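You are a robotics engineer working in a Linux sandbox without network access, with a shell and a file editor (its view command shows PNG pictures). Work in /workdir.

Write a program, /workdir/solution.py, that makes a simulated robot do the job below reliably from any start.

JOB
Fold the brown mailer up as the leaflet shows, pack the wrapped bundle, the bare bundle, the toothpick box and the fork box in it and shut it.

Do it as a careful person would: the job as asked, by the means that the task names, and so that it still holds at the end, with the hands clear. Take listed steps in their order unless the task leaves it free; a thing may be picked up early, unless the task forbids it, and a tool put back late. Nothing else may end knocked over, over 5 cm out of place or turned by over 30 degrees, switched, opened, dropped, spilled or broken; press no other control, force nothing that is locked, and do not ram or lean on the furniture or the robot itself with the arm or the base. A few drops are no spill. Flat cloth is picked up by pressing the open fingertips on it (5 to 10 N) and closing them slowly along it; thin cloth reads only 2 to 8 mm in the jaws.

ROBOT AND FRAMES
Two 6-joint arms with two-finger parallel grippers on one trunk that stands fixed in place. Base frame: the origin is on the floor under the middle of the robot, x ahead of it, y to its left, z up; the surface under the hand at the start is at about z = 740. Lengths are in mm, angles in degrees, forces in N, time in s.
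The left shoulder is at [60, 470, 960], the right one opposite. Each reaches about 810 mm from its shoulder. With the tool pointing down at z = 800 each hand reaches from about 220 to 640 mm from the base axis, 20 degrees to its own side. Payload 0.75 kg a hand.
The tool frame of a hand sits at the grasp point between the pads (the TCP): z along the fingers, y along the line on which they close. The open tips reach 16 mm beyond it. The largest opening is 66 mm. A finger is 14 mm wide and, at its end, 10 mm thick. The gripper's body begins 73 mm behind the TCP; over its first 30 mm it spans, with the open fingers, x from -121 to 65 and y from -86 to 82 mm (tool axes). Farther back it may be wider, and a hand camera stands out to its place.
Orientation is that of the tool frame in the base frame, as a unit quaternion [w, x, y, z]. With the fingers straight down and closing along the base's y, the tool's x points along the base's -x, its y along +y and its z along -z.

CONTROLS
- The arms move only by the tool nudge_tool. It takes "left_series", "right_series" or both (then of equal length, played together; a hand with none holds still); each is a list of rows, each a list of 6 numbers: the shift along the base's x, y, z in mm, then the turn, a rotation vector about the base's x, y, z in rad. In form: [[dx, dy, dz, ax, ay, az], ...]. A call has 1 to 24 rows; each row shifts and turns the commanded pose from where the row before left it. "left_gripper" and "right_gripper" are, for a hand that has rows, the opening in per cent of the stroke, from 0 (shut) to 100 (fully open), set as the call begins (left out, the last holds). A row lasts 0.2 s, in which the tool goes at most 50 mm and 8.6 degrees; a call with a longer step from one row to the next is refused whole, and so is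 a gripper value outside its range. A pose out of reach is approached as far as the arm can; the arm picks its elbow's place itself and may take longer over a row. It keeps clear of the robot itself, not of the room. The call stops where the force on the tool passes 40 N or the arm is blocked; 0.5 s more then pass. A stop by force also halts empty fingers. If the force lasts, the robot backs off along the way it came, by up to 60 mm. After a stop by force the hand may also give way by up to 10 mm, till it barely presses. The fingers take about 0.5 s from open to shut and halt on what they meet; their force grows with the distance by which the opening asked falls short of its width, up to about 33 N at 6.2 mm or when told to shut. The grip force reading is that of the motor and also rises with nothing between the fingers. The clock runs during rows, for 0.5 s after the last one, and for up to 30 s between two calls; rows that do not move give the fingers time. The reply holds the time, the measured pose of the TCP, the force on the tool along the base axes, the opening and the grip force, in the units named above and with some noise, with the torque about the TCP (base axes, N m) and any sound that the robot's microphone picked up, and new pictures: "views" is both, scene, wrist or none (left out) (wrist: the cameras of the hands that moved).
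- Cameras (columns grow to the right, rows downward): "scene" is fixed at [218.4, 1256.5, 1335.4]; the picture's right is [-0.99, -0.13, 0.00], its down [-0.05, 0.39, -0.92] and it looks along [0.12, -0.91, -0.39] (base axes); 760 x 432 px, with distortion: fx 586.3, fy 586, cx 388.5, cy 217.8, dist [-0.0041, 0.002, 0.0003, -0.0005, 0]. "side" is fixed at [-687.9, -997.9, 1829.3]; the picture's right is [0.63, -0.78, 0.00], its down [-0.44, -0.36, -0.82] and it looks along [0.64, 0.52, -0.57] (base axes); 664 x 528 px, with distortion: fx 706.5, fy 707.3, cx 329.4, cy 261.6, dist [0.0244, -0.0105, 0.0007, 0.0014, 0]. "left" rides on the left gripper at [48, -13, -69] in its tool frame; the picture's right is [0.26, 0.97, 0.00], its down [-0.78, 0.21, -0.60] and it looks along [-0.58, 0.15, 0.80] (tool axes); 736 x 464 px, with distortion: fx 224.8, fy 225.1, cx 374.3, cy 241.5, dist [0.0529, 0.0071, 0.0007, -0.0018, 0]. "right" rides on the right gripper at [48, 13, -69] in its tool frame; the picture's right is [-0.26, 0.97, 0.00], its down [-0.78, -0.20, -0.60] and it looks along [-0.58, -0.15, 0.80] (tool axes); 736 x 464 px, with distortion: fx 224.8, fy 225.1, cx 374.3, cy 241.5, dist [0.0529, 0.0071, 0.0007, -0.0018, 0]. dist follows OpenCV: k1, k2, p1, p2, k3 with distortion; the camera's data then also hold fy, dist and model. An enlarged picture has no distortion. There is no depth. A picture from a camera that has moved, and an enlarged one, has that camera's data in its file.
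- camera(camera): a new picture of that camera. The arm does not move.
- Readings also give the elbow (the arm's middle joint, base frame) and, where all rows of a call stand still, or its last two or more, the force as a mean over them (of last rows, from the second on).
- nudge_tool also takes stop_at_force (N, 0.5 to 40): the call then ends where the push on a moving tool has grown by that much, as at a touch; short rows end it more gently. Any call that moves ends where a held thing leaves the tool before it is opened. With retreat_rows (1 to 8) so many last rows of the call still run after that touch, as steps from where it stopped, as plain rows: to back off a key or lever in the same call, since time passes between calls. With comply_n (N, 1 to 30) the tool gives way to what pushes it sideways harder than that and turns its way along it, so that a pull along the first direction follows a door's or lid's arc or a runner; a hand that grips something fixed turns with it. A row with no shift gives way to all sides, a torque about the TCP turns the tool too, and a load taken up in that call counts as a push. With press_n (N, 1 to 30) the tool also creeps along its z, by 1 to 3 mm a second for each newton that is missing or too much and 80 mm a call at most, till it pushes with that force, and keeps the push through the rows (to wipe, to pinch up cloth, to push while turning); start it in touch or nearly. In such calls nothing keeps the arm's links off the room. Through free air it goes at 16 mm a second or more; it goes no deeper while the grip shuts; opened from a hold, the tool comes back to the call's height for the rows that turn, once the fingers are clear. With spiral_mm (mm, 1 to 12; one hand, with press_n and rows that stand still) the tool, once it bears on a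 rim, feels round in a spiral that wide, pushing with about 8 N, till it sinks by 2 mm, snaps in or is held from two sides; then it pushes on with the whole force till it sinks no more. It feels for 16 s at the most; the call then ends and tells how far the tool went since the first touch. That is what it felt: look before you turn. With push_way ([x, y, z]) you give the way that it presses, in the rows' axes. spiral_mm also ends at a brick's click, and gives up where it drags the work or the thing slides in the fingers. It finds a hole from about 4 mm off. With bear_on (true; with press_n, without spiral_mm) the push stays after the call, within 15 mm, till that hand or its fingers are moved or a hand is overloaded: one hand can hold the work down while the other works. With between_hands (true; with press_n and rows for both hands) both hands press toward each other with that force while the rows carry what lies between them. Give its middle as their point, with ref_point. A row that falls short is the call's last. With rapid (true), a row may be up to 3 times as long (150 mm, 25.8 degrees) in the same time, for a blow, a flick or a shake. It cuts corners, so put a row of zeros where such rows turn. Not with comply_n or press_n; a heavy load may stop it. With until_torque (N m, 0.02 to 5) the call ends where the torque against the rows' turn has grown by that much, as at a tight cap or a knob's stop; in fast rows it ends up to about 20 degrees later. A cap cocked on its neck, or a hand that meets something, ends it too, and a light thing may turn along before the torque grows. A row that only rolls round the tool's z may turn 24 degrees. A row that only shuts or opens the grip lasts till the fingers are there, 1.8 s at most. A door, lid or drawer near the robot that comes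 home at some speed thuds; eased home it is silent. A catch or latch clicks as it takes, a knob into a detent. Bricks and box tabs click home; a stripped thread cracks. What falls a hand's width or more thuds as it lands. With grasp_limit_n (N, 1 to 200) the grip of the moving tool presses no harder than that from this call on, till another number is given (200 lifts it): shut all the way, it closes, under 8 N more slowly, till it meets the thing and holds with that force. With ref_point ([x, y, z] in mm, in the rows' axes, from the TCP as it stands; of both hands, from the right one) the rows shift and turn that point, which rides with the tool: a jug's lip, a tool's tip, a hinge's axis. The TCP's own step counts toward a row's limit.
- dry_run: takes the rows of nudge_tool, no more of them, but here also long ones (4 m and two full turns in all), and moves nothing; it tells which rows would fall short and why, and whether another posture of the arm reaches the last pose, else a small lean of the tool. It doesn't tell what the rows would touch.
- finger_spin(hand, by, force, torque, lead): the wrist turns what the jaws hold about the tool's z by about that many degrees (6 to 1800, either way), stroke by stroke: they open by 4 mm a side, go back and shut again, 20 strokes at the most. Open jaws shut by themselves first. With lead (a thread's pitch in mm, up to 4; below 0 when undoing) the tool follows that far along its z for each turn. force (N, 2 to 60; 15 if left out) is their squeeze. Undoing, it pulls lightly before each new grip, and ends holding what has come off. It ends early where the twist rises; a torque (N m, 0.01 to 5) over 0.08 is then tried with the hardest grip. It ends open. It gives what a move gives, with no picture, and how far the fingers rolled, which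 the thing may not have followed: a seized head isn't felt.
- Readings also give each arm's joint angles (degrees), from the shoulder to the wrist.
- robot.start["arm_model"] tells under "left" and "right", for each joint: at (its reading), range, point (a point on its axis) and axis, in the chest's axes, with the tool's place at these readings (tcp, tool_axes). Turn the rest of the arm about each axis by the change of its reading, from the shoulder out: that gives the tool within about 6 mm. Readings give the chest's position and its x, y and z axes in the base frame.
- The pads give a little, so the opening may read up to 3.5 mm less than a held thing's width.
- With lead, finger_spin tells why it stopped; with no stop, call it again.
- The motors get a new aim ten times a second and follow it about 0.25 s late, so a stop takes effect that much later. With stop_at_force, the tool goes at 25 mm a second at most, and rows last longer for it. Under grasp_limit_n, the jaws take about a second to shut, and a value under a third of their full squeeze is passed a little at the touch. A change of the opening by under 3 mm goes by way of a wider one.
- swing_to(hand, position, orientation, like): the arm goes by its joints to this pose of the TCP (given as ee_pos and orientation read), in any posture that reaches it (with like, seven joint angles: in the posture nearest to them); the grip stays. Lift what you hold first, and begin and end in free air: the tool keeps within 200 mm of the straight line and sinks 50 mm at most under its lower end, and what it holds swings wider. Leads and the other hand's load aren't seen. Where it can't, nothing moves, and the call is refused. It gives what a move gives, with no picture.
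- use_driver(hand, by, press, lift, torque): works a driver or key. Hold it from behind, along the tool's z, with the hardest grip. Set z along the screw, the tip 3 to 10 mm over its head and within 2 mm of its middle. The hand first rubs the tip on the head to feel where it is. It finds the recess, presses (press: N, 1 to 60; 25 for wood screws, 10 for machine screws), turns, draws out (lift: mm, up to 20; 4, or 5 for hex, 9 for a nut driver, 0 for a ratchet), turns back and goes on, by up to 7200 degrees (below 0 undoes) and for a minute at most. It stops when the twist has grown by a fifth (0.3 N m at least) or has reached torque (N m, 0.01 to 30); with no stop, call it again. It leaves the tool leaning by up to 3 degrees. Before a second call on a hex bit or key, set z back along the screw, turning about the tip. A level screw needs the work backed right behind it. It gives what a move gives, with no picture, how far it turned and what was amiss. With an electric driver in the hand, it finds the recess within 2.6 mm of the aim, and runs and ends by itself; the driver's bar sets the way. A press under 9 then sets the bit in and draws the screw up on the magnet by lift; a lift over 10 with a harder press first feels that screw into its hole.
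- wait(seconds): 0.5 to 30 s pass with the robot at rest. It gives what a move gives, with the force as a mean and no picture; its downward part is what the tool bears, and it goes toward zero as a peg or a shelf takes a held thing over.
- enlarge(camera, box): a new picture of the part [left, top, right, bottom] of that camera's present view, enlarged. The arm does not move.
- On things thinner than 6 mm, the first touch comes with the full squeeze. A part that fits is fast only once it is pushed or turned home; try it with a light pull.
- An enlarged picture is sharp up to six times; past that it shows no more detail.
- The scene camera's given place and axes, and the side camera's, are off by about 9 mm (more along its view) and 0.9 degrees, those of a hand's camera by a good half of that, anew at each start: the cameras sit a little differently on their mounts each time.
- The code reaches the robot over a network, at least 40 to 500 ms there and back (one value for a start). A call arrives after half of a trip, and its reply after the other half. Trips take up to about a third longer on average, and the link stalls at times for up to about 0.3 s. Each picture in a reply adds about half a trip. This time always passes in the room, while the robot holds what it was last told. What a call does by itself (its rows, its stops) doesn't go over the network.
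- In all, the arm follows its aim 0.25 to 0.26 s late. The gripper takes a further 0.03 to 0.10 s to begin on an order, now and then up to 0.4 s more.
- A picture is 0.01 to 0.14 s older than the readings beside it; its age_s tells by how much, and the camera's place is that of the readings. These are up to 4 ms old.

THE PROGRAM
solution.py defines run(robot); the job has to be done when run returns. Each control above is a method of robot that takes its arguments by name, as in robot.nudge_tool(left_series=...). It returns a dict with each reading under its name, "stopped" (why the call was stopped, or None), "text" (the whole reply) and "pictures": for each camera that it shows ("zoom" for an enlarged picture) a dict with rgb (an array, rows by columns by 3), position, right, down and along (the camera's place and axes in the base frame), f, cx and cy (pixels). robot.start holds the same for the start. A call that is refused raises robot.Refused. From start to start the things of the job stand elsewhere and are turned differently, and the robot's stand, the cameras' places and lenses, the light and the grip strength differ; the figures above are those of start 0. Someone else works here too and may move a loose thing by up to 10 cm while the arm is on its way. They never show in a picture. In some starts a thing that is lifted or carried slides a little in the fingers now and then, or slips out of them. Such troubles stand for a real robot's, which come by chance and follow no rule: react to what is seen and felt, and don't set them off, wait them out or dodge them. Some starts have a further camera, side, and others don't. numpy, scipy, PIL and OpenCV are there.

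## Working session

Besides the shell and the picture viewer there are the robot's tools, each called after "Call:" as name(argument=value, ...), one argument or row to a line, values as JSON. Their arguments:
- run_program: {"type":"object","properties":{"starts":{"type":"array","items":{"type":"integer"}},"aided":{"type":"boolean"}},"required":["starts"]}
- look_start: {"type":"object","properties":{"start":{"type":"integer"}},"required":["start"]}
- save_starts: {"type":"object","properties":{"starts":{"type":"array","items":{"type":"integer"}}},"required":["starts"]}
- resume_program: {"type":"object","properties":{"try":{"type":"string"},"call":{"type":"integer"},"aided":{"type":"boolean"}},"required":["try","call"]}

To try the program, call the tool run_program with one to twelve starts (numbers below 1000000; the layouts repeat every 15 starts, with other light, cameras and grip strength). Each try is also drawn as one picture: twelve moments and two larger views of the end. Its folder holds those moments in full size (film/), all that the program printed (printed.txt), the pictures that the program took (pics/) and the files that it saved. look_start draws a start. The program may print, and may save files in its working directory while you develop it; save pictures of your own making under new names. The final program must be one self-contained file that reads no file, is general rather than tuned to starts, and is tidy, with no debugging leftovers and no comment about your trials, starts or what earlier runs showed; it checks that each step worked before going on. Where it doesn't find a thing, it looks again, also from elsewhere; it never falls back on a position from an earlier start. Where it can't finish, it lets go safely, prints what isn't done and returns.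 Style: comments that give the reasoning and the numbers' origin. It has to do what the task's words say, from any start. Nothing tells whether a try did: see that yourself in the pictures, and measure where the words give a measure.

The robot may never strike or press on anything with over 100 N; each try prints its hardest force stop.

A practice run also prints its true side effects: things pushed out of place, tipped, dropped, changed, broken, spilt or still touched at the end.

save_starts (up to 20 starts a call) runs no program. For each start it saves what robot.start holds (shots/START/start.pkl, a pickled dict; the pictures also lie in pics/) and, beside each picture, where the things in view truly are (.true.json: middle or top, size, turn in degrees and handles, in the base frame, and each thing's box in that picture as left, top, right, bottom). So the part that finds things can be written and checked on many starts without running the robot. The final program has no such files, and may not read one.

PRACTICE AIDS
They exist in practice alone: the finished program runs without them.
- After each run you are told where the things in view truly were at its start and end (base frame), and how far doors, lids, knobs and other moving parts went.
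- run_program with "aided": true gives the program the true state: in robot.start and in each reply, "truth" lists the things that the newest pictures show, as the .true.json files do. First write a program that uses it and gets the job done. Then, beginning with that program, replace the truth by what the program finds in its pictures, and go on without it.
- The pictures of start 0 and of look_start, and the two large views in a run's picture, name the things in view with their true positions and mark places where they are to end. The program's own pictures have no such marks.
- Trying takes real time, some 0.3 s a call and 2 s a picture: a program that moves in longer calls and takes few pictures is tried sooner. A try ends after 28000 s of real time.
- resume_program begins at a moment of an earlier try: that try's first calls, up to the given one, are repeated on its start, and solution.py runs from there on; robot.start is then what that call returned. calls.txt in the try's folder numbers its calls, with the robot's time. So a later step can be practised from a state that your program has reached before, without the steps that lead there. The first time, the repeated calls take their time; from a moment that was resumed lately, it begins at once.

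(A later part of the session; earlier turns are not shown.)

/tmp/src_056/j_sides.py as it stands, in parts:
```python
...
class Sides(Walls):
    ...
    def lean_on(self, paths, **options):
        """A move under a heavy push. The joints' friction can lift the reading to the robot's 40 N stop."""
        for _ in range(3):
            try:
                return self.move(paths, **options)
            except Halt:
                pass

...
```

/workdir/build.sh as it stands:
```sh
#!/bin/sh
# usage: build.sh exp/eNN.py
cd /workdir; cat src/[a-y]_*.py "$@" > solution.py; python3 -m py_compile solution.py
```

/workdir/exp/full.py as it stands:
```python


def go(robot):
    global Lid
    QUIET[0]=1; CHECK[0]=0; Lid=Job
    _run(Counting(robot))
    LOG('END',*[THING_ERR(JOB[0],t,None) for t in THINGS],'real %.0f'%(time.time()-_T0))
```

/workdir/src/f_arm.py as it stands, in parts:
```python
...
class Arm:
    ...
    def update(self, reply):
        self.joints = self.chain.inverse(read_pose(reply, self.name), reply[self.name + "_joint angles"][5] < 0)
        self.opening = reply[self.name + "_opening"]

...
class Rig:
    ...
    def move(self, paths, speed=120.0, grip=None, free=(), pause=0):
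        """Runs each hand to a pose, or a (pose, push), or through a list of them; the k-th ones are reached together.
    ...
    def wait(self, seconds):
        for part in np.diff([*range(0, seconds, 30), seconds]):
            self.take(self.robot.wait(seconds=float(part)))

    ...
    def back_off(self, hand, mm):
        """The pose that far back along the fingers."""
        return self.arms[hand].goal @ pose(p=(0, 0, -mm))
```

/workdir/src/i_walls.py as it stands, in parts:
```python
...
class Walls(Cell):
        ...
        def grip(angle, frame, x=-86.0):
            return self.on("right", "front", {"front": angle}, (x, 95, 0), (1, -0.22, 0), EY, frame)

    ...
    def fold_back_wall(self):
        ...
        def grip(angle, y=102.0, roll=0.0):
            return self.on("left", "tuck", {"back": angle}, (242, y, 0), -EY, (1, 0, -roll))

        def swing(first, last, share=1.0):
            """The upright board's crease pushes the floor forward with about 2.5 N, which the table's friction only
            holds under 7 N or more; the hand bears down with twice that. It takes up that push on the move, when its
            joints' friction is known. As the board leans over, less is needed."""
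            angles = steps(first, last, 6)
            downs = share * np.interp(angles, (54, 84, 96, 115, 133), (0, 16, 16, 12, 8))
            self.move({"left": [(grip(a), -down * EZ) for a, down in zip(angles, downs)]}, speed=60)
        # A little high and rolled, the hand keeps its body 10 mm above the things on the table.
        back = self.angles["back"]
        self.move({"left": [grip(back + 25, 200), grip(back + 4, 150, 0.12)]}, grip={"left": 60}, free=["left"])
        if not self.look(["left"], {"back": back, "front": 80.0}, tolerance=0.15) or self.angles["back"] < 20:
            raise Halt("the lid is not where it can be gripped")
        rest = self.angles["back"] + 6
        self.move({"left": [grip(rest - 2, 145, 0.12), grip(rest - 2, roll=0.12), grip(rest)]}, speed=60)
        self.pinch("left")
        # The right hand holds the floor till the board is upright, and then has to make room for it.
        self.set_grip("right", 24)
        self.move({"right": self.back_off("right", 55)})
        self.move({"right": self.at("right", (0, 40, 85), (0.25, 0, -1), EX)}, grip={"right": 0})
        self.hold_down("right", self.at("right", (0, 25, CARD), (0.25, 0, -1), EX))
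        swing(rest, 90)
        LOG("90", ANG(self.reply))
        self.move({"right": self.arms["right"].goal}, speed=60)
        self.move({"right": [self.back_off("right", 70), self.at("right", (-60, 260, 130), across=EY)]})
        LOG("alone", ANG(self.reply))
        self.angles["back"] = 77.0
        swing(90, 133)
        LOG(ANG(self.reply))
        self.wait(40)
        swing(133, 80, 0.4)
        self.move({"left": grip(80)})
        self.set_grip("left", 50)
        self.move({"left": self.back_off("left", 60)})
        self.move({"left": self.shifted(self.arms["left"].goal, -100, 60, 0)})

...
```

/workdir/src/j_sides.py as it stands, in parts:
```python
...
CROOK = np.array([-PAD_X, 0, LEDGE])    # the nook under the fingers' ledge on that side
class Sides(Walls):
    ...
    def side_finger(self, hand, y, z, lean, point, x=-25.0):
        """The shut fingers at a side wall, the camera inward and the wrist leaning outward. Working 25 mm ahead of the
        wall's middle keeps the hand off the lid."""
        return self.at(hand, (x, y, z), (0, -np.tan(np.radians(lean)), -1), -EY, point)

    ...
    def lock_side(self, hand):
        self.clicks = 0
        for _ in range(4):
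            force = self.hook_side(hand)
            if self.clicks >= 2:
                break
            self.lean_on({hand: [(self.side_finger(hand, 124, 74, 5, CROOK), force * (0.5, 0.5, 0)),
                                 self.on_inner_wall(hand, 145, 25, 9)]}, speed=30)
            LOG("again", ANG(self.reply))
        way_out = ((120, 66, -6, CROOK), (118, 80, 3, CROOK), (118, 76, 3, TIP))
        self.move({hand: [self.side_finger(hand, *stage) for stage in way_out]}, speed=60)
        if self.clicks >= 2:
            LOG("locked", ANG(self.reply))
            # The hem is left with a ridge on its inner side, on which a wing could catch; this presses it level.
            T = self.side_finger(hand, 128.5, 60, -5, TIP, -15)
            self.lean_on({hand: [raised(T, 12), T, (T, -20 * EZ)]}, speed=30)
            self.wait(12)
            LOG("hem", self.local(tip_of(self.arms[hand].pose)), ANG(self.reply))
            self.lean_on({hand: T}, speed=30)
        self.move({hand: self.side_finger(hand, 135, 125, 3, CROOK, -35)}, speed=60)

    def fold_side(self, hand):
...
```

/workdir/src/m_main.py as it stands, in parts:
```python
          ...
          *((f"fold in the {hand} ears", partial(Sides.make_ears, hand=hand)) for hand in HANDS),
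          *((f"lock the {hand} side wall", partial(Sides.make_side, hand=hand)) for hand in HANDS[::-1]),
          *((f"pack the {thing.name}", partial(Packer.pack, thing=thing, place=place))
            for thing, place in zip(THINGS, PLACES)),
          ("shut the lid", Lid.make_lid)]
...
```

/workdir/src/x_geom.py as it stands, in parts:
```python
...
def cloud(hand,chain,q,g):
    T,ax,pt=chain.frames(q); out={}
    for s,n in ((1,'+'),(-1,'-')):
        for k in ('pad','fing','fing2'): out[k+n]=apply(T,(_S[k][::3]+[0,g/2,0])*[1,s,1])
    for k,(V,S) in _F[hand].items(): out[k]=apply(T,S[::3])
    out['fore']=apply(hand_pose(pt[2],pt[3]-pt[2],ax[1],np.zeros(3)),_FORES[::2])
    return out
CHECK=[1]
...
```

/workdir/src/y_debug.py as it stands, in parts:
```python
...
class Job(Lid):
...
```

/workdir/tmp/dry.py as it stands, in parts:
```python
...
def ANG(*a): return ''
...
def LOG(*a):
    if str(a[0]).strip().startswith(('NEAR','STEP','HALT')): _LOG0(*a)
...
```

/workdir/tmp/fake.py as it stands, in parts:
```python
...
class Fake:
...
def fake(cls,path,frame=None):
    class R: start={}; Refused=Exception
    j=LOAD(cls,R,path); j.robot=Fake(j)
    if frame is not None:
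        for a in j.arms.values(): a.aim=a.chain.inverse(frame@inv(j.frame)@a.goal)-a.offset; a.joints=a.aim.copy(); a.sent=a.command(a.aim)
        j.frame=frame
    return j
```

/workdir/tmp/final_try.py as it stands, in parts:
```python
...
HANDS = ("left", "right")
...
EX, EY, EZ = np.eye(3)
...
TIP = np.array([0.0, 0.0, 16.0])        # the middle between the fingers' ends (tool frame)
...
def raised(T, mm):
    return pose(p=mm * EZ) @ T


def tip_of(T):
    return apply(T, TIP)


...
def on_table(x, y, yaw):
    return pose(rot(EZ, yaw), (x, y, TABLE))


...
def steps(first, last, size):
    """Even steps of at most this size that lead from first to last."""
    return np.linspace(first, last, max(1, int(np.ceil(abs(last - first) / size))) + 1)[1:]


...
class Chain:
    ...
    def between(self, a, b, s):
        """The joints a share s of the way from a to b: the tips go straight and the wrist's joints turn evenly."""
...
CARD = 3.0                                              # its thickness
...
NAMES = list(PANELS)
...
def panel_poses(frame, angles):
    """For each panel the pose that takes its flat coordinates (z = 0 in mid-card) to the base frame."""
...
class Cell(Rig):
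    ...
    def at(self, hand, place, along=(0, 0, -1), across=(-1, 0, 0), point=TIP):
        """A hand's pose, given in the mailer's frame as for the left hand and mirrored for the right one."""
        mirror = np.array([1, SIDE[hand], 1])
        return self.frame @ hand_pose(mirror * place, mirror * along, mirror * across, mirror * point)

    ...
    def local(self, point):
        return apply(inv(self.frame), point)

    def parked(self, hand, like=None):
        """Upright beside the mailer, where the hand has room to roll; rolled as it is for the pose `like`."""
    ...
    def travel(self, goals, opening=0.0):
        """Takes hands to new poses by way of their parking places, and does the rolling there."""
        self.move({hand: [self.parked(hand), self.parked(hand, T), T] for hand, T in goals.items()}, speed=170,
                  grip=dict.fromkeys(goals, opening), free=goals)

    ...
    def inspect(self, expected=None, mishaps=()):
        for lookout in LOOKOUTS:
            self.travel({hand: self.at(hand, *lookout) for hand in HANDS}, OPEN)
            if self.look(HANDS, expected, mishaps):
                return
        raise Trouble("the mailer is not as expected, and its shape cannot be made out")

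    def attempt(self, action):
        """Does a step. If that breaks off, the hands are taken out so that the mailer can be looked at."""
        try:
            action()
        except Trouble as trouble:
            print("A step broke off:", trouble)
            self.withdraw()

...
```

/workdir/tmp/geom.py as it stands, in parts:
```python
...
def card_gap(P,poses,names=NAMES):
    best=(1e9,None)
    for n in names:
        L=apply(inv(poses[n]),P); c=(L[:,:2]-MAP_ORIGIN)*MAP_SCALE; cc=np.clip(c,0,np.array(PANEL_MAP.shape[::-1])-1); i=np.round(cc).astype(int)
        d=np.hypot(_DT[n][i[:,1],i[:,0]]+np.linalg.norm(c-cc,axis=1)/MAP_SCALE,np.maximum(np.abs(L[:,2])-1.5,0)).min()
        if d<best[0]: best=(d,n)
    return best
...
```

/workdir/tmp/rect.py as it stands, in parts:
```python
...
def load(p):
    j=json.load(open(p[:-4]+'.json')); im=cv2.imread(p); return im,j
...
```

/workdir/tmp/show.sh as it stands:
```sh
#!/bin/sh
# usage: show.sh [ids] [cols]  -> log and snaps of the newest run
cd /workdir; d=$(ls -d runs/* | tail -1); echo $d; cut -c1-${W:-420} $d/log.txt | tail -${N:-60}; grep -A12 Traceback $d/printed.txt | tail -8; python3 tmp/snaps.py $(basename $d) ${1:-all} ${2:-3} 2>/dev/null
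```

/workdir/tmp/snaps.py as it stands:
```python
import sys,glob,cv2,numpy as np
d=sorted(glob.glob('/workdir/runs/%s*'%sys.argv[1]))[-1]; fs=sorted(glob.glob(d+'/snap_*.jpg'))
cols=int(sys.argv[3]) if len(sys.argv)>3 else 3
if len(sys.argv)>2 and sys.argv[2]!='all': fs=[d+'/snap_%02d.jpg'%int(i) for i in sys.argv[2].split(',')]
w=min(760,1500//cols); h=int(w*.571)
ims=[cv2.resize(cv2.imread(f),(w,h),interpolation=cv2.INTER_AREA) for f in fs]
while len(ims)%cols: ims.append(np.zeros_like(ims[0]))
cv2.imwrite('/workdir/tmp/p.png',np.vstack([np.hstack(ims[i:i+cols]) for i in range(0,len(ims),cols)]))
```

```bash
cd /workdir && W=230 N=70 sh tmp/show.sh
```

```text
runs/090_start349
LOOK #62 0.018 [360.5 49.8] 4.3 err [-1.0 1.1] 0.3 front=81/78 back=28/30 | front=78 back=30 | 359,48,745/4/2
pinch 2.00 lid=1 | 359,48,746/4/3
90 back=82 lid=11 tuck=-2 | 359,49,741/4/0
alone 
lid=7 tuck=-5 | 362,48,741/3/0
LOOK #87 0.003 [366.9 48.9] 4.1 err [0.4 0.1] 0.2 front=76/77 back=77/77 rock=0/0 | back=77 lid=1 tuck=-1 | 364,48,741/4/0
CK 87 real 448
STEP fold_ears t=303
left front front=80 Lfront_ear=134
left back front=74 back=79 Lback_ear=136 Lfront_ear=80
LOOK #112 0.004 [367.3 49.0] 4.1 err [0.8 0.2] 0.2 Lfront_ear=79/80 Lback_ear=78/82 | back=72 Lback_ear=82
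CK 112 real 553
STEP fold_ears t=383
right front Rfront_ear=131 front=80
right back Rfront_ear=78 front=73 Rback_ear=137 back=78
LOOK #137 0.004 [366.3 49.7] 4.1 err [0.1 -0.0] 0.0 Rfront_ear=79/78 Rback_ear=80/83 | Rback_ear=83 back=73 | 364,49,741/4/0
CK 137 real 648
STEP fold_side t=468
butt -0.82 -0.56
lift -0.44 Router=3 Rtop=4 Rinner=4 | 364,48,741/4/0
shows 16939.24 Router=36 Rtop=10 Rinner=10
45 Router=39 Rtop=8 Rinner=7
up Rfront_ear=87 Router=84 Rtop=7 Rinner=6 Rback_ear=87
over Rfront_ear=98 Router=89 Rtop=66 Rinner=20 Rback_ear=98
down Rfront_ear=89 Router=88 Rtop=45 Rinner=90 Rback_ear=89
38 [-30.9 -130.6 65.1] [-5 -2 19] Rtop=40 Rinner=101 back=74
12 [-29.6 -129.4 61.5] [-7 10 22] front=81 Router=89 Rtop=62 Rinner=106 back=81 | 364,48,741/5/0
  SOUND #174 heard: click, click
-6 [-28.8 -125.6 58.7] [-7 8 24] front=83 Rtop=81 Rinner=99 back=83
locked Rtop=80
hem [-15.6 -129.6 60.0] Rtop=83 Rinner=97
LOOK #189 0.001 [367.7 48.5] 4.5 err [0.3 0.8] 0.0 front=84/83 back=83/83 Rfront_ear=89/89 Rback_ear=89/89 Router=89/90 Rtop=83/83 Rinner=95/97 | | 365,47,741/5/0
CK 189 real 882
STEP fold_side t=625
butt 0.04 0.96
lift -0.43 Linner=4 Ltop=5 Louter=3 | 366,47,741/4/0
shows 16249.02 Linner=10 Ltop=11 Louter=35 | 365,47,741/4/0
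45 Linner=8 Ltop=8 Louter=39
up Linner=7 Ltop=7 Lfront_ear=88 Louter=84
over Linner=12 Lback_ear=89 Ltop=78 Lfront_ear=89 Louter=88
down Linner=68 Ltop=76
38 [-26.9 132.5 63.7] [-3 3 19] Linner=54 Ltop=90
12 [-28.2 127.0 61.1] [-5 -12 21] Linner=85 Ltop=82 Louter=89
  SOUND #227 heard: click, click
-6 [-27.9 124.1 58.6] [-4 -11 19] Linner=96 Ltop=85 Louter=90 | 364,47,741/4/0
locked Linner=95 | 365,47,741/4/0
hem [-14.5 129.2 59.4] Linner=89 Ltop=92 | 364,47,741/4/0
LOOK #242 0.001 [370.4 49.3] 3.9 err [2.6 0.4] 0.1 front=84/84 back=85/84 Lfront_ear=90/89 Lback_ear=90/89 Louter=90/90 Ltop=80/90 Linner=96/89 | front=84 back=84 Ltop=90 | 365,48,741/4/0
CK 242 real 1114
both locked Router=89.5 Rtop=82.4 Rinner=96.8 Louter=89.5 Ltop=90.3 Linner=89.0
pressed (131, 0, -15, 20) Router=89.5 Rtop=88.4 Rinner=92.0 Ltop=90.3 front=84.4 back=84.4 [-16.2 -130.8 59.9]
 20 s Router=89.5 Rtop=89.3 Rinner=91.2 Ltop=90.3 front=84.4 back=84.4 [-16.8 -131.6 59.6]
SNAP 1 hem Rtop=89 Rinner=91 | 365,48,742/4/0 L [1.5 -0.8 -0.4] op65.8 R [-1.8 -0.6 -0.4] op0.2
 released Router=89.5 Rtop=87.9 Rinner=91.3 Ltop=90.2 front=84.4
pressed (131, 0, -15, 28) Router=89.5 Rtop=91.4 Rinner=89.1 Ltop=90.2 front=84.4 back=84.4 [-16.1 -131.3 59.3]
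 20 s Router=89.5 Rtop=91.5 Rinner=89.0 Ltop=90.2 front=84.4 back=84.4 [-17.2 -133.4 59.5]
 released Router=89.5 Rtop=90.3 Rinner=89.0 Ltop=90.2 front=84.4
pressed (131, 0, -30, 24) Router=89.5 Rtop=91.3 Rinner=89.0 Ltop=90.2 front=84.4 [-30.9 -131.8 59.3]
 20 s Router=89.5 Rtop=91.5 Rinner=88.9 Ltop=90.2 front=84.4 [-31.9 -132.4 59.7]
 released Router=89.5 Rtop=90.4 Rinner=88.9 Ltop=90.2 front=84.4
pressed (126, -10, -15, 24) Router=89.5 Rtop=92.6 Rinner=87.8 Ltop=90.2 front=84.4 back=84.4 [-16.0 -126.7 56.5]
 20 s Router=89.5 Rtop=92.8 Rinner=87.7 Ltop=90.1 front=84.5 back=84.5 [-16.6 -127.0 56.5]
 released Router=89.5 Rtop=91.6 Rinner=87.6 Ltop=90.1 front=84.5 back=84.5
later Router=89.5 Rtop=91.6 Rinner=87.6 Ltop=90.1 front=84.5 back=84.5
```

```bash
cd /workdir; python3 - <<'E'
p='src/i_walls.py'; s=open(p).read()
old=s[s.index("        def swing(first, last, share=1.0):"):s.index("        # A little high and rolled")]
new='''        def swing(first, last, share=1.0):
            """The crease pushes the floor forward with about 2.5 N. Just past upright, the table's friction holds that
            if the hand bears down with 5 N, and 20 N would kink the board; the push lies half way between. It is taken
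            up on the move, while the joints' friction is known, and eased as the board leans over."""
            angles = steps(first, last, 6)
            downs = share * np.interp(angles, (54, 84, 110, 133), (0, 12, 12, 8))
            self.move({"left": [(grip(a), -down * EZ) for a, down in zip(angles, downs)]}, speed=60)
'''
s=s.replace(old,new)
s=s.replace('''self.at("right", (0, 40, 85), (0.25, 0, -1), EX)''','''self.at("right", (-12, 40, 85), (0.25, 0, -1), EX)''')
s=s.replace('''self.at("right", (0, 25, CARD), (0.25, 0, -1), EX))
        swing(rest, 90)
        LOG("90", ANG(self.reply))''','''self.at("right", (-12, 25, CARD), (0.25, 0, -1), EX))
        swing(rest, 97)
        LOG("97", ANG(self.reply))''')
s=s.replace("swing(90, 133)","swing(97, 133)")
s=s.replace("till the board is upright, and then has to make room for it.","till the board is past upright, and then has to make room for it.")
open(p,'w').write(s)
p='src/j_sides.py'; s=open(p).read()
old=s[s.index("        if self.clicks >= 2:\n            LOG(\"locked\""):s.index("        self.move({hand: self.side_finger(hand, 135, 125")]
s=s.replace(old,'        LOG("locked", self.clicks, ANG(self.reply))\n')
s=s.replace("way_out = ((120, 66, -6, CROOK), (118, 80, 3, CROOK), (118, 76, 3, TIP))","way_out = ((120, 66, -6, CROOK), (118, 80, 3, CROOK), (118, 76, 3, TIP), (135, 125, 3, CROOK, -35))")
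s=s.replace("        self.move({hand: self.side_finger(hand, 135, 125, 3, CROOK, -35)}, speed=60)\n","")
s+='''
    def press_hems(self):
        tops = {hand: self.side_finger(hand, 131, 60, 0, TIP) for hand in HANDS}
        self.travel({hand: raised(T, 30) for hand, T in tops.items()})
        self.lean_on({hand: [raised(T, 10), T, (T, -24 * EZ)] for hand, T in tops.items()}, speed=30)
        self.wait(12)
        LOG("hems", *[self.local(tip_of(arm.pose)) for arm in self.arms.values()], ANG(self.reply))
        self.lean_on({hand: [T, raised(T, 30)] for hand, T in tops.items()}, speed=30)

    def level_hems(self):
        """Locking leaves a hem with a ridge on its inner side, on which a wing could catch. The ears hold up the hem
        that was locked first till the other one shares their load, so both are pressed level together."""
        self.attempt(self.press_hems)
        self.inspect()
'''
open(p,'w').write(s)
p='src/m_main.py'; s=open(p).read()
s=s.replace('''for hand in HANDS[::-1]),
''','''for hand in HANDS[::-1]),
          ("press the side walls level", Sides.level_hems),
''')
open(p,'w').write(s)
E
sed -n '/def lock_side/,$p' src/j_sides.py; cat tmp/dry.py; cat src/e_shape.py
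```

```text
    def lock_side(self, hand):
        self.clicks = 0
        for _ in range(4):
            force = self.hook_side(hand)
            if self.clicks >= 2:
                break
            self.lean_on({hand: [(self.side_finger(hand, 124, 74, 5, CROOK), force * (0.5, 0.5, 0)),
                                 self.on_inner_wall(hand, 145, 25, 9)]}, speed=30)
            LOG("again", ANG(self.reply))
        way_out = ((120, 66, -6, CROOK), (118, 80, 3, CROOK), (118, 76, 3, TIP), (135, 125, 3, CROOK, -35))
        self.move({hand: [self.side_finger(hand, *stage) for stage in way_out]}, speed=60)
        LOG("locked", self.clicks, ANG(self.reply))

    def fold_side(self, hand):
        self.park(hand)
        self.hold_floor(other(hand), 80)
        self.raise_side(hand)
        self.roll_side(hand)
        self.lock_side(hand)
        self.park(hand)
        self.leave_floor(other(hand))

    def make_side(self, hand):
        """A side that is not locked springs back to well under 84 degrees. A locked one also squares its neighbours."""
        locked = {f"{hand} outer": 89.5, f"{hand} top": 84.0, f"{hand} inner": 95.0, "front": 83.5, "back": 83.5,
                  f"{hand} front ear": 89.5, f"{hand} back ear": 89.5}
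        self.until(lambda: self.angles[f"{hand} outer"] > 84, partial(self.fold_side, hand), locked)

    def press_hems(self):
        tops = {hand: self.side_finger(hand, 131, 60, 0, TIP) for hand in HANDS}
        self.travel({hand: raised(T, 30) for hand, T in tops.items()})
        self.lean_on({hand: [raised(T, 10), T, (T, -24 * EZ)] for hand, T in tops.items()}, speed=30)
        self.wait(12)
        LOG("hems", *[self.local(tip_of(arm.pose)) for arm in self.arms.values()], ANG(self.reply))
        self.lean_on({hand: [T, raised(T, 30)] for hand, T in tops.items()}, speed=30)

    def level_hems(self):
        """Locking leaves a hem with a ridge on its inner side, on which a wing could catch. The ears hold up the hem
        that was locked first till the other one shares their load, so both are pressed level together."""
        self.attempt(self.press_hems)
        self.inspect()
# whole job with an ideal robot: clearance warnings for a start frame
exec(open('/workdir/tmp/fake.py').read())
def THING_ERR(*a): return ''
def ANG(*a): return ''
def BIAS(*a): pass
_LOG0=LOG
def LOG(*a):
    if str(a[0]).strip().startswith(('NEAR','STEP','HALT')): _LOG0(*a)
def look(s,hands,expected=None,mishaps=(),tolerance=0):
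    s.angles.update(expected or {})
    if 'left outer' in (expected or {}): s.angles.update(front=84,back=84)
    return True
Job.look=look; Job.hand_view=lambda s,h:None; Job.in_jaws=lambda s,h,t,held:held
Job.shows=lambda *a:True
Job.pinch=lambda s,h:s.set_grip(h,2)
lay=int(sys.argv[1]); st=pickle.load(open('/workdir/shots/%d/start.pkl'%lay,'rb'))
tr={t['name']:t for f in glob.glob('/workdir/shots/%d/pics/*.true.json'%lay) for t in (lambda d:d if isinstance(d,list) else d['things'])(json.load(open(f)))}
def place_of(th):
    t=tr[th.name]; return pose(rot(EZ,t['yaw']+(90 if t['size'][1]>t['size'][0] else 0)),t['centre'])
def find_thing(thing,view,level,guess=None): return (guess if guess is not None else place_of(thing)),0.9
class R: start=st
j=Job(R); j.robot=Fake(j); m=tr['brown mailer']; j.frame=on_table(*m['centre'][:2],(m['yaw']+180)%180-90)
og=Job.set_grip
def sg(s,h,mm):
    og(s,h,mm)
    if mm==0 and s.__dict__.get('w'): s.robot.g[h]=s.arms[h].opening=s.w-1.5
Job.set_grip=sg
op=Job.pick
def pk(s,h,th,T): s.w=th.size[1]; r=op(s,h,th,T); s.w=0; return r
Job.pick=pk
ow=Job.wait
def wt(s,t): ow(s,t); s.clicks=2 if sys._getframe(1).f_code.co_name=='hook_side' and sys._getframe(1).f_locals['lean']<-15 else 0
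Job.wait=wt
CHECK[0]=0; j.move({h:j.at(h,*LOOKOUTS[0]) for h in HANDS}); CHECK[0]=1
j.do(1); print('JAM'); j.angles.update({'lid':10,'tuck':48,'left wing':82,'right wing':82}); j.shut_lid(); print('calls',j.robot.n,'time',j.robot.t)


# ---------------------------------------------------------------------------
# Finding the mailer roughly, by its silhouette
# ---------------------------------------------------------------------------
def find_blank(view):
    """The flat blank's rough frame, as seen from the view's pose, and the share of the picture that agrees.
    The template is the blank with a 25 mm margin of bare table."""
    cell, corner = 5.0, np.array([-50.0, -550.0])
    pixels, depth = view.project(level_grid(corner, cell, 200, 220, TABLE))
    warm = sample(view.warm, pixels) - table_tint(view)[0]
    seen = view.inside(pixels) & (depth > 20) & (sample(view.light, pixels) > view.dark)
    card = (np.where((warm > 0.22) & (warm < 0.65), 1, -1) * seen).astype(np.float32)
    around = np.stack(np.meshgrid(*[cell * np.arange(-62, 63)] * 2), -1)
    best = (-np.inf,)
    for yaw in np.arange(-45.0, 46, 3):
        shape = (panel_at(around @ rot(EZ, yaw)[:2, :2]) >= 0).astype(np.uint8)
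        template = (2.0 * shape - cv2.dilate(shape, np.ones((11, 11), np.uint8))).astype(np.float32)
        _, score, _, at = cv2.minMaxLoc(cv2.matchTemplate(card, template, cv2.TM_CCORR))
        if score > best[0]:
            shown = (np.abs(template) * seen[at[1]:at[1] + 125, at[0]:at[0] + 125]).sum()
            best = (score, on_table(*(corner + cell * (np.array(at) + 62)), yaw), score / max(shown, 2000))
    return best[1], best[2]


def dense_outline(name):
    """A panel's outline with a point every 25 mm, so that it still projects well when part is behind the camera."""
    corners = np.array(PANELS[name][3], float)
    points = [a + s * (b - a) for a, b in zip(corners, np.roll(corners, -1, 0))
              for s in steps(0, 1, 25 / np.linalg.norm(b - a))]
    return np.column_stack([points, np.zeros(len(points))])


OUTLINES = {name: dense_outline(name) for name in NAMES}


def varied(state, name, by):
    """A state (frame on the table, angles) with one thing changed. Beside the creases the angles hold "rock", the
    floor's tilt about the back crease. "lift" raises the floor while the back wall stays on the table."""
    frame, angles = state
    if name in ("x", "y", "yaw"):
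        return frame @ pose(rot(EZ, by * (name == "yaw")), (by * (name == "x"), by * (name == "y"), 0)), angles
    return frame, {**angles, **{part: angles[part] + by for part in (("rock", "back") if name == "lift" else (name,))}}


def possible(state, name):
    angles = state[1]
    in_range = -2 <= angles.get("rock" if name == "lift" else name, 0) <= 140
    return in_range and angles["rock"] <= max(angles["back"], 0) + 5


class Silhouette:
    """Compares the mailer's shape with the card-coloured areas of some pictures, at half size."""

    def __init__(self, views, frame):
        self.views, self.maps = views, []
        for view in views:
            warm, green = view.warm[::2, ::2] - view.tint[0], view.green[::2, ::2] - view.tint[1]
            # The card tints its own shadow, the more the deeper that is; the robot is darker than any shaded table.
            light = view.light[::2, ::2] - view.bright
            least = np.interp(light, (-1.3, -1.0, -0.8, -0.5), (0.45, 0.36, 0.27, 0.19))
            card = (warm > least) & (warm < 0.8) & (np.abs(green - 0.02) < 0.09)
            ground = (warm < least - 0.03) & (light > -0.88)
            mm_per_pixel = 2 * np.linalg.norm(view.pose[:3, 3] - frame[:3, 3]) / view.K[0, 0]
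            self.maps.append((card.astype(np.float32) - ground, mm_per_pixel))

    def masks(self, state):
        poses = panel_poses(tilted(state[0], state[1]["rock"]), state[1])
        points = np.concatenate([apply(poses[name], OUTLINES[name]) for name in NAMES])
        ends = np.cumsum([len(OUTLINES[name]) for name in NAMES])[:-1]
        for view, (card, _) in zip(self.views, self.maps):
            mask = np.zeros(card.shape, np.uint8)
            for outline in np.split(np.clip(view.project(points)[0] * 4, -30000, 30000).astype(np.int32), ends):
                cv2.fillPoly(mask, [outline], 1, shift=3)
            yield mask

    def score(self, state):
        """The area of card that the shape covers, less that of other things (mm^2)."""
        return sum(card[mask > 0].sum() * size ** 2 for mask, (card, size) in zip(self.masks(state), self.maps))

    def misfit(self, state):
        """The share of a 20 mm band on either side of the shape's outline that has the wrong colour."""
        wrong = seen = 0.0
        for mask, (card, size) in zip(self.masks(state), self.maps):
            inward, outward = (cv2.distanceTransform(area, cv2.DIST_L2, 3) for area in (mask, 1 - mask))
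            depth = (inward - outward) * size
            band = (np.abs(depth) > 4) & (np.abs(depth) < 20)
            wrong += (card * depth < 0)[band].sum() * size ** 2
            seen += (card != 0)[band].sum() * size ** 2
        return wrong / seen if seen > 3000 else 1.0

    def search(self, state, ranges):
        """Scans one unknown after another, ever more finely. A change must gain 25 mm^2 for each mm or degree,
        so what no picture shows stays as expected."""
        change = dict.fromkeys(ranges, 0.0)
        for scale in (1, 0.6, 0.25, 0.08):
            for name, reach in ranges.items():
                tries = [by for by in np.arange(-6, 7) / 6 * scale * reach
                         if by == 0 or possible(varied(state, name, by), name)]
                by = max(tries, key=lambda by: self.score(varied(state, name, by)) - 25 * abs(change[name] + by))
                state, change[name] = varied(state, name, by), change[name] + by
        return state


def find_mailer(views, states, loose):
    """The mailer's state and its misfit, from some likely states, the likeliest first; `loose` names the creases that
    may differ from them. The search widens, up to a shift of 120 mm, only while the fit is poor."""
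    shape = Silhouette(views, states[0][0])

    def search(state, reach, wide):
        creases = {"lift" if name == "back" and state[1]["rock"] > 4 else name: 30 for name in loose}
        place = {"x": reach, "y": reach, "yaw": reach / 3}
        return shape.search(state, {**place, **creases} if wide else {**creases, **place})
    best = search(states[0], 18, False)
    for reach, wide, enough in ((18, False, 0.015), (60, True, 0.03), (120, True, 0.06)):
        if shape.misfit(best) > enough:
            others = [search(state, reach, wide) for state in (states + [best] if wide else states[1:])]
            best = max([best] + others, key=lambda state: shape.score(state) + 600 * (state is best))
    frame, angles = best
    rocked = angles["rock"] > 4
    frame_sd = spread(4, (0.1, 3, 1.5)) if rocked else spread((4, 4, 0.3), (0.1, 0.3, 1.5))
    # Standing long walls give a little whenever something on them is folded.
    angle_sd = {name: 5.0 if name in loose else 3.0 if name in ("front", "back") and angles[name] > 10 else 1.0
                for name in HINGES}
    # A hand's wide camera is as unsure as its calibrated arm; the enlarged scene camera never moves.
    camera_sd = [spread(1.5, 0.25 if view.K[0, 0] < 400 else 0.03) for view in views]
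    fit = Fit(views, tilted(frame, angles["rock"]), angles, frame_sd, angle_sd, camera_sd, (8, 5, 3, 3))
    rock = np.degrees(np.arcsin(-fit.frame[2, 0])) * rocked
    frame = fit.frame @ inv(tilted(np.eye(4), rock))
    state = on_table(*frame[:2, 3], yaw_of(frame)), {**fit.angles, "rock": rock}
    return state, shape.misfit(state)
```

```bash
cd /workdir && python3 tmp/dry.py 4 2>&1 | tail -5; cut -c1-170 log.txt 2>/dev/null | head -70; cat src/x_geom.py | head -60
```

```text
  NEAR fold_wing:hold_front:32 #475 R cube/tuck 0@2/3
  NEAR attempt:fold_wing:60 #485 R cube/tuck 0@11/15
  NEAR shut_lid:set_backstop:95 #495 R d405/table 22@8/9
  NEAR <module>:shut_lid:216 #535 R d405/table 22@0/13
calls 536 time 2030.7999999999977


from scipy.spatial import cKDTree, ConvexHull
def _box(x,y,z): return np.array([(a,b,c) for a in x for b in y for c in z],float)
def _surf(V,d=3.5):
    H=ConvexHull(V); out=[]
    for t in V[H.simplices]:
        n=int(max(np.linalg.norm(t[0]-t[1]),np.linalg.norm(t[0]-t[2]),np.linalg.norm(t[1]-t[2]))/d)+1
        a,b=np.meshgrid(np.arange(n+1),np.arange(n+1)); k=a+b<=n
        out.append(t[0]+a[k,None]/n*(t[1]-t[0])+b[k,None]/n*(t[2]-t[0]))
    P=np.concatenate(out); return P[np.unique(np.round(P/(d*.7)).astype(int),axis=0,return_index=True)[1]]
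PAD=_box((-7,7),(0,9.5),(16,-13)); FING0=_box((-7.8,7.8),(1.5,15.4),(-13,-20.5))
FING=_box((-17.8,14),(1.5,23.3),(-20.5,-44)); FING2=_box((-25.7,25.7),(4,25.3),(-44,-73))
def _cyl(r,z0,z1): return np.array([(r*np.cos(a),r*np.sin(a),z) for a in np.arange(8)*np.pi/4 for z in (z0,z1)])
def _fixed(s): return {'rail':_box((-21,21),(-82,82),(-73,-99)),'plate':_box((-34,34),(-35,35),(-95,-99)),'cube':_box((39,65),(-s*13-13,-s*13+13),(-67,-93)),'motor':_box((-39,14),(-23,23),(-88,-133)),
   'd405':np.array([(x,y,z) for x,z in ((-118,-114),(-103,-90),(-62,-113),(-76,-138),(-38,-133),(-38,-115)) for y in (-23,23)],float),'wrist':_cyl(40,-133,-225)}
_S={'pad':_surf(PAD,2),'fing':np.concatenate([_surf(FING),_surf(FING0)]),'fing2':_surf(FING2)}; _F={h:{k:(V,_surf(V,4.5)) for k,V in _fixed(SIDE[h]).items()} for h in HANDS}
_FORE=_cyl(36,0,300); _FORES=_surf(_FORE,9)
_DT={n:cv2.distanceTransform((PANEL_MAP!=k).astype(np.uint8),cv2.DIST_L2,5)/MAP_SCALE for k,n in enumerate(NAMES)}
def card_gap(P,poses,names=NAMES):
    best=(1e9,None)
    for n in names:
        L=apply(inv(poses[n]),P); c=(L[:,:2]-MAP_ORIGIN)*MAP_SCALE; cc=np.clip(c,0,np.array(PANEL_MAP.shape[::-1])-1); i=np.round(cc).astype(int)
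        d=np.hypot(_DT[n][i[:,1],i[:,0]]+np.linalg.norm(c-cc,axis=1)/MAP_SCALE,np.maximum(np.abs(L[:,2])-1.5,0)).min()
        if d<best[0]: best=(d,n)
    return best

def cloud(hand,chain,q,g):
    T,ax,pt=chain.frames(q); out={}
    for s,n in ((1,'+'),(-1,'-')):
        for k in ('pad','fing','fing2'): out[k+n]=apply(T,(_S[k][::3]+[0,g/2,0])*[1,s,1])
    for k,(V,S) in _F[hand].items(): out[k]=apply(T,S[::3])
    out['fore']=apply(hand_pose(pt[2],pt[3]-pt[2],ax[1],np.zeros(3)),_FORES[::2])
    return out
CHECK=[1]
def PLAN(rig,plan,speed,grip):
    if not CHECK[0] or getattr(rig,'frame',None) is None: return
    poses=panel_poses(tilted(rig.frame,rig.angles.get("rock",0)),{**rig.angles,**TRUE}); worst={}; n=len(plan['left'])
    moving=[h for h in HANDS if np.abs(plan[h][-1][0]-rig.arms[h].aim-rig.arms[h].offset).max()>0.5]
    if not moving: return
    for i in range(n):
        C={h:cloud(h,rig.arms[h].chain,plan[h][i][0],(grip or {}).get(h,rig.arms[h].opening)) for h in HANDS}
        for h in moving:
            for k,P in C[h].items():
                found=[]
                if k[:3] not in ("pad","fin") or (speed>=100 and i>=2): found.append((*card_gap(P,poses),6))
                if k[:3] not in ('pad','fin'): found.append((P[:,2].min()-TABLE,'table',25))
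                found.append((np.maximum(P[:,0]-160,P[:,2]-838).min(),'stand',8))
                found.append((np.maximum(np.maximum(640-P[:,0],P[:,1]+80),P[:,2]-980).min(),'leaflet',10))
                for d,name,lim in found:
                    key='%s %s/%s'%(h[0].upper(),k.strip('+-'),name)
                    if d<lim and d<worst.get(key,(99,))[0]: worst[key]=(d,i)
        if i%2==0:
            d=cKDTree(np.concatenate(list(C['left'].values()))[::2]).query(np.concatenate(list(C['right'].values()))[::2],distance_upper_bound=40)[0].min()
            if d<25 and d<worst.get('hands',(99,))[0]: worst['hands']=(d,i)
    if worst:
        import sys
        f=sys._getframe(2); LOG('  NEAR %s:%s:%d'%((f.f_back or f).f_code.co_name,f.f_code.co_name,f.f_lineno),'#%d'%(rig.robot.n+1),'; '.join('%s %.0f@%d/%d'%(k,d,i,n) for k,(d,i) in worst.items()))
```

```bash
cd /workdir && python3 tmp/dry.py 4 2>&1 | grep -E "back_wall|hems|lock_side" | cut -c1-200; cat > tmp/t50.py <<'E'
exec(open('/workdir/tmp/fake.py').read())
st=pickle.load(open('/workdir/shots/4/start.pkl','rb'))
class R: start=st
j=Job(R); j.robot=Fake(j); CHECK[0]=0
for X,ang in ((0,90),(-12,97),(-15,97)):
  for fy in (0,50):
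    j.frame=on_table(361,fy,4); j.angles.update(front=77,back=ang)
    T=j.at("right",(X,25,CARD),(0.25,0,-1),EX); j.move({'right':T})
    plan=j.plan({'right':[T,j.back_off('right',70),j.at("right",(-60,260,130),across=EY)]},120)['right']
    poses=panel_poses(j.frame,j.angles); w={}
    for i,(q,_) in enumerate(plan):
        for k,P in cloud('right',j.arms['right'].chain,q,0).items():
            d,n=card_gap(P,poses,[n for n in NAMES if n in('front','back','lid','tuck') or 'ear' in n or 'wing' in n])
            if d<w.get((k[:4],n),(25,))[0]: w[k[:4],n]=(round(d),i)
    print(X,ang,fy,w)
E
python3 tmp/t50.py
```

```text
0 90 0 {('cube', 'lid'): (11, 0)}
0 90 50 {('cube', 'lid'): (11, 0)}
-12 97 0 {('fing', 'front'): (14, 0), ('cube', 'lid'): (11, 0), ('cube', 'tuck'): (20, 4), ('rail', 'tuck'): (8, 16)}
-12 97 50 {('fing', 'front'): (14, 0), ('cube', 'lid'): (11, 0), ('cube', 'tuck'): (20, 5), ('rail', 'tuck'): (8, 15)}
-15 97 0 {('fing', 'front'): (11, 0), ('cube', 'lid'): (14, 0), ('cube', 'tuck'): (22, 4), ('rail', 'tuck'): (9, 16)}
-15 97 50 {('fing', 'front'): (11, 0), ('cube', 'lid'): (14, 0), ('cube', 'tuck'): (22, 4), ('rail', 'tuck'): (9, 15)}
```

```bash
cd /workdir && python3 - <<'E'
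p='src/i_walls.py'; s=open(p).read()
s=s.replace('''self.move({"right": [self.back_off("right", 70), self.at("right", (-60, 260, 130), across=EY)]})''','''self.move({"right": [self.back_off("right", 70), self.parked("right")]})''')
open(p,'w').write(s)
p='tmp/t50.py'; s=open(p).read()
s=s.replace('j.at("right",(-60,260,130),across=EY)','j.parked("right")').replace("((0,90),(-12,97),(-15,97))","((-12,97),(-12,100))")
s+='''    for a in (105,115,125,133):
        poses=panel_poses(j.frame,{**j.angles,'back':a}); C=cloud('right',j.arms['right'].chain,plan[-1][0],0)
        print('   ',a,min((round(card_gap(P,poses)[0]),k) for k,P in C.items()),end='')
    print(np.round(plan[-1][0]),len(plan))
'''
open(p,'w').write(s)
E
python3 tmp/t50.py; for l in 4 6 9; do python3 tmp/dry.py $l 2>&1 | grep -E "back_wall|hems|lock_side|Error|Trouble|calls" | cut -c1-200; done; python3 tmp/dry.py 4 2>&1 | cut -c1-150 | head -30
```

```text
-12 97 0 {('fing', 'front'): (14, 0), ('cube', 'lid'): (11, 0), ('cube', 'tuck'): (16, 7)}
    105 (63, 'rail')    115 (56, 'rail')    125 (69, 'fing-')    133 (72, 'fing-')[  38.    8.  118.    0.   54. -123.] 14
-12 97 50 {('fing', 'front'): (14, 0), ('cube', 'lid'): (11, 0), ('cube', 'tuck'): (16, 7)}
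    105 (63, 'rail')    115 (56, 'rail')    125 (67, 'rail')    133 (72, 'fing-')[  44.   13.  111.    0.   56. -121.] 14
-12 100 0 {('fing', 'front'): (14, 0), ('cube', 'lid'): (6, 0), ('cube', 'tuck'): (5, 7)}
    105 (63, 'rail')    115 (56, 'rail')    125 (69, 'fing-')    133 (72, 'fing-')[  38.    8.  118.    0.   54. -123.] 14
-12 100 50 {('fing', 'front'): (14, 0), ('cube', 'lid'): (6, 0), ('cube', 'tuck'): (5, 7)}
    105 (63, 'rail')    115 (56, 'rail')    125 (67, 'rail')    133 (72, 'fing-')[  44.   13.  111.    0.   56. -121.] 14
calls 536 time 2030.5999999999976
calls 539 time 2036.9999999999975
Still running in the background as job /tmp/bash_jobs.1000/fa1e74d49167 (pid 6750).
```

```bash
cd /workdir && kill -- -$(cat /tmp/bash_jobs.1000/fa1e74d49167/pid); ./build.sh exp/full.py
```

```text
(no output)
```

Call:
run_program(
  starts=[355,356,357,358,359,360,361,362,363,364,365,366],
  aided=true,
)

```text
start 355: the program ran to its end; ended at 1461 s after 456 calls; force stops 0; side effects: none; picture: runs/091_start355/film.png
truly, at the start (base frame, mm): brown mailer middle [389.0, 60.0, 741.0], turned -104.0 degrees; wrapped bundle middle [438.0, 356.0, 750.0], turned -86.0 degrees; brown mailer inside top [393.0, 59.0, 743.0], turned -104.0 degrees; bare bundle middle [535.0, -312.0, 750.0], turned -96.0 degrees; toothpick box middle [331.0, 457.0, 750.0], turned -25.0 degrees; fork box middle [341.0, -411.0, 750.0], turned 4.0 degrees; brown mailer right outer wall middle [350.0, -101.0, 741.0], turned to 0.0 degrees (shut 90.0, open 0.0); brown mailer right wall top middle [343.0, -132.0, 741.0], turned to 0.0 degrees (shut 90.0, open 0.0); brown mailer right front ear middle [271.0, -74.0, 741.0], turned to -0.0 degrees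 (shut 90.0, open 0.0); brown mailer right inner wall middle [335.0, -162.0, 741.0], turned to 0.0 degrees (shut 90.0, open 0.0); brown mailer right back ear middle [432.0, -113.0, 741.0], turned to 0.0 degrees (shut 90.0, open 0.0); brown mailer left wall top middle [435.0, 253.0, 741.0], turned to 0.0 degrees (shut 90.0, open 0.0); brown mailer left inner wall middle [442.0, 283.0, 741.0], turned to 0.0 degrees (shut 90.0, open 0.0); brown mailer left outer wall middle [428.0, 222.0, 741.0], turned to 0.0 degrees (shut 90.0, open 0.0); brown mailer front wall middle [307.0, 80.0, 741.0], turned to -0.0 degrees (shut 90.0, open 0.0); brown mailer left front ear middle [345.0, 234.0, 741.0], turned to -0.0 degrees (shut 90.0, open 0.0)
truly, at the end (base frame, mm): brown mailer middle [357.0, 37.0, 741.0], turned -84.0 degrees; wrapped bundle middle [396.0, 37.0, 753.0], turned -174.0 degrees; brown mailer inside top [361.0, 37.0, 743.0], turned -84.0 degrees; bare bundle middle [356.0, 32.0, 753.0], turned 5.0 degrees; toothpick box middle [367.0, 94.0, 773.0], turned -84.0 degrees; fork box middle [378.0, -4.0, 773.0], turned 97.0 degrees; brown mailer left wall top middle [343.0, 170.0, 799.0], turned to 89.1 degrees (shut 90.0, open 0.0); brown mailer right wall top middle [371.0, -97.0, 799.0], turned to 86.9 degrees (shut 90.0, open 0.0); brown mailer left front ear middle [309.0, 167.0, 771.0], turned to 89.4 degrees (shut 90.0, open 0.0); brown mailer right front ear middle [338.0, -100.0, 771.0], turned to 89.4 degrees (shut 90.0, open 0.0); brown mailer left lid wing middle [344.0, 163.0, 775.0], turned to 88.9 degrees (shut 90.0, open 0.0); brown mailer right lid wing middle [371.0, -89.0, 775.0], turned to 88.9 degrees (shut 90.0, open 0.0); brown mailer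 left outer wall middle [342.0, 174.0, 770.0], turned to 89.5 degrees (shut 90.0, open 0.0); brown mailer left inner wall middle [343.0, 167.0, 771.0], turned to 90.2 degrees (shut 90.0, open 0.0); brown mailer right outer wall middle [372.0, -100.0, 770.0], turned to 89.5 degrees (shut 90.0, open 0.0); brown mailer right inner wall middle [371.0, -93.0, 771.0], turned to 92.3 degrees (shut 90.0, open 0.0)
truly, parts that move: brown mailer right outer wall turns from 90 (shut) to 0 (open) degrees: 0 at the start, 0 to 90.7 on the way, 89.5 at the end; brown mailer right wall top turns from 90 (shut) to 0 (open) degrees: 0 at the start, -0.1 to 88.8 on the way, 86.9 at the end; brown mailer right front ear turns from 90 (shut) to 0 (open) degrees: -0 at the start, -0 to 134.3 on the way, 89.4 at the end; brown mailer right inner wall turns from 90 (shut) to 0 (open) degrees: 0 at the start, 0 to 110.9 on the way, 92.3 at the end; brown mailer right back ear turns from 90 (shut) to 0 (open) degrees: 0 at the start, -0.2 to 139.6 on the way, 89.5 at the end; brown mailer left wall top turns from 90 (shut) to 0 (open) degrees: 0 at the start, 0 to 91.9 on the way, 89.1 at the end; brown mailer left inner wall turns from 90 (shut) to 0 (open) degrees: 0 at the start, 0 to 108.7 on the way, 90.2 at the end; brown mailer left outer wall turns from 90 (shut) to 0 (open) degrees: 0 at the start, 0 to 90.5 on the way, 89.5 at the end
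Done: find the mailer
Done: fold up the front and back wall
Done: fold in the left ears
Done: fold in the right ears
Done: lock the right side wall
Done: lock the left side wall
Done: press the side walls level
Done: pack the wrapped bundle
Done: pack the bare bundle
Done: pack the toothpick box
Done: pack the fork box
Done: shut the lid

start 356: the program ran to its end; ended at 1469 s after 482 calls; force stops 0; side effects: none; picture: runs/091_start356/film.png
truly, at the start (base frame, mm): brown mailer middle [375.0, 36.0, 741.0], turned -88.0 degrees; wrapped bundle middle [442.0, 320.0, 750.0], turned -114.0 degrees; brown mailer inside top [379.0, 37.0, 743.0], turned -88.0 degrees; bare bundle middle [519.0, -213.0, 750.0], turned -70.0 degrees; toothpick box middle [456.0, 453.0, 750.0], turned -21.0 degrees; fork box middle [508.0, -319.0, 750.0], turned -12.0 degrees; brown mailer right front ear middle [298.0, -125.0, 741.0], turned to -0.0 degrees (shut 90.0, open 0.0); brown mailer right outer wall middle [381.0, -129.0, 741.0], turned to 0.0 degrees (shut 90.0, open 0.0); brown mailer right wall top middle [383.0, -161.0, 741.0], turned to 0.0 degrees (shut 90.0, open 0.0); brown mailer right inner wall middle [384.0, -193.0, 741.0], turned to 0.0 degrees (shut 90.0, open 0.0); brown mailer right back ear middle [464.0, -119.0, 741.0], turned to 0.0 degrees (shut 90.0, open 0.0); brown mailer front wall middle [291.0, 33.0, 741.0], turned to -0.0 degrees (shut 90.0, open 0.0); brown mailer back wall middle [459.0, 40.0, 741.0], turned to -0.0 degrees (shut 90.0, open 0.0); brown mailer left wall top middle [368.0, 234.0, 741.0], turned to 0.0 degrees (shut 90.0, open 0.0); brown mailer left outer wall middle [369.0, 202.0, 741.0], turned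 to 0.0 degrees (shut 90.0, open 0.0); brown mailer left inner wall middle [367.0, 265.0, 741.0], turned to 0.0 degrees (shut 90.0, open 0.0)
truly, at the end (base frame, mm): brown mailer middle [350.0, 40.0, 741.0], turned -86.0 degrees; wrapped bundle middle [388.0, 43.0, 753.0], turned -176.0 degrees; brown mailer inside top [354.0, 40.0, 743.0], turned -86.0 degrees; bare bundle middle [346.0, 34.0, 753.0], turned 4.0 degrees; toothpick box middle [356.0, 100.0, 773.0], turned -88.0 degrees; fork box middle [368.0, -5.0, 773.0], turned 95.0 degrees; brown mailer left wall top middle [340.0, 174.0, 799.0], turned to 87.9 degrees (shut 90.0, open 0.0); brown mailer right wall top middle [361.0, -94.0, 799.0], turned to 88.0 degrees (shut 90.0, open 0.0); brown mailer left front ear middle [306.0, 171.0, 771.0], turned to 89.4 degrees (shut 90.0, open 0.0); brown mailer right front ear middle [327.0, -96.0, 771.0], turned to 89.4 degrees (shut 90.0, open 0.0); brown mailer left lid wing middle [341.0, 165.0, 775.0], turned to 91.6 degrees (shut 90.0, open 0.0); brown mailer left outer wall middle [340.0, 177.0, 770.0], turned to 89.5 degrees (shut 90.0, open 0.0); brown mailer left inner wall middle [340.0, 170.0, 771.0], turned to 91.3 degrees (shut 90.0, open 0.0); brown mailer right lid wing middle [360.0, -86.0, 775.0], turned to 88.9 degrees (shut 90.0, open 0.0); brown mailer right outer wall middle [361.0, -97.0, 770.0], turned to 89.5 degrees (shut 90.0, open 0.0); brown mailer right inner wall middle [360.0, -90.0, 771.0], turned to 91.2 degrees (shut 90.0, open 0.0)
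truly, parts that move: brown mailer right front ear turns from 90 (shut) to 0 (open) degrees: -0 at the start, -0 to 133.8 on the way, 89.4 at the end; brown mailer right outer wall turns from 90 (shut) to 0 (open) degrees: 0 at the start, 0 to 91.5 on the way, 89.5 at the end; brown mailer right wall top turns from 90 (shut) to 0 (open) degrees: 0 at the start, 0 to 90.4 on the way, 88 at the end; brown mailer right inner wall turns from 90 (shut) to 0 (open) degrees: 0 at the start, 0 to 111.9 on the way, 91.2 at the end; brown mailer right back ear turns from 90 (shut) to 0 (open) degrees: 0 at the start, 0 to 139.6 on the way, 89.5 at the end; brown mailer front wall turns from 90 (shut) to 0 (open) degrees: -0 at the start, -0 to 130.5 on the way, 83.9 at the end; brown mailer back wall turns from 90 (shut) to 0 (open) degrees: -0 at the start, -0 to 91.4 on the way, 91.3 at the end; brown mailer left wall top turns from 90 (shut) to 0 (open) degrees: 0 at the start, -0.1 to 92.1 on the way, 87.9 at the end
Done: find the mailer
Done: fold up the front and back wall
Done: fold in the left ears
Done: fold in the right ears
Done: lock the right side wall
Done: lock the left side wall
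Done: press the side walls level
Done: pack the wrapped bundle
Done: pack the bare bundle
Done: pack the toothpick box
Done: pack the fork box
Done: shut the lid

start 357: the program ran to its end; ended at 1388 s after 457 calls; force stops 0; side effects: none; picture: runs/091_start357/film.png
truly, at the start (base frame, mm): brown mailer middle [355.0, 32.0, 741.0], turned -105.0 degrees; wrapped bundle middle [401.0, 352.0, 750.0], turned -95.0 degrees; brown mailer inside top [358.0, 31.0, 743.0], turned -105.0 degrees; bare bundle middle [521.0, -320.0, 750.0], turned -86.0 degrees; toothpick box middle [345.0, 469.0, 750.0], turned -34.0 degrees; fork box middle [434.0, -434.0, 750.0], turned -26.0 degrees; brown mailer right outer wall middle [311.0, -128.0, 741.0], turned to 0.0 degrees (shut 90.0, open 0.0); brown mailer right wall top middle [303.0, -159.0, 741.0], turned to 0.0 degrees (shut 90.0, open 0.0); brown mailer right back ear middle [393.0, -142.0, 741.0], turned to 0.0 degrees (shut 90.0, open 0.0); brown mailer right inner wall middle [294.0, -189.0, 741.0], turned to 0.0 degrees (shut 90.0, open 0.0); brown mailer right front ear middle [233.0, -99.0, 741.0], turned to -0.0 degrees (shut 90.0, open 0.0); brown mailer right lid wing middle [477.0, -153.0, 741.0], turned to 0.0 degrees (shut 90.0, open 0.0); brown mailer left front ear middle [317.0, 207.0, 741.0], turned to -0.0 degrees (shut 90.0, open 0.0); brown mailer left outer wall middle [398.0, 192.0, 741.0], turned to 0.0 degrees (shut 90.0, open 0.0); brown mailer front wall middle [274.0, 54.0, 741.0], turned to -0.0 degrees (shut 90.0, open 0.0); brown mailer back wall middle [436.0, 10.0, 741.0], turned to -0.0 degrees (shut 90.0, open 0.0)
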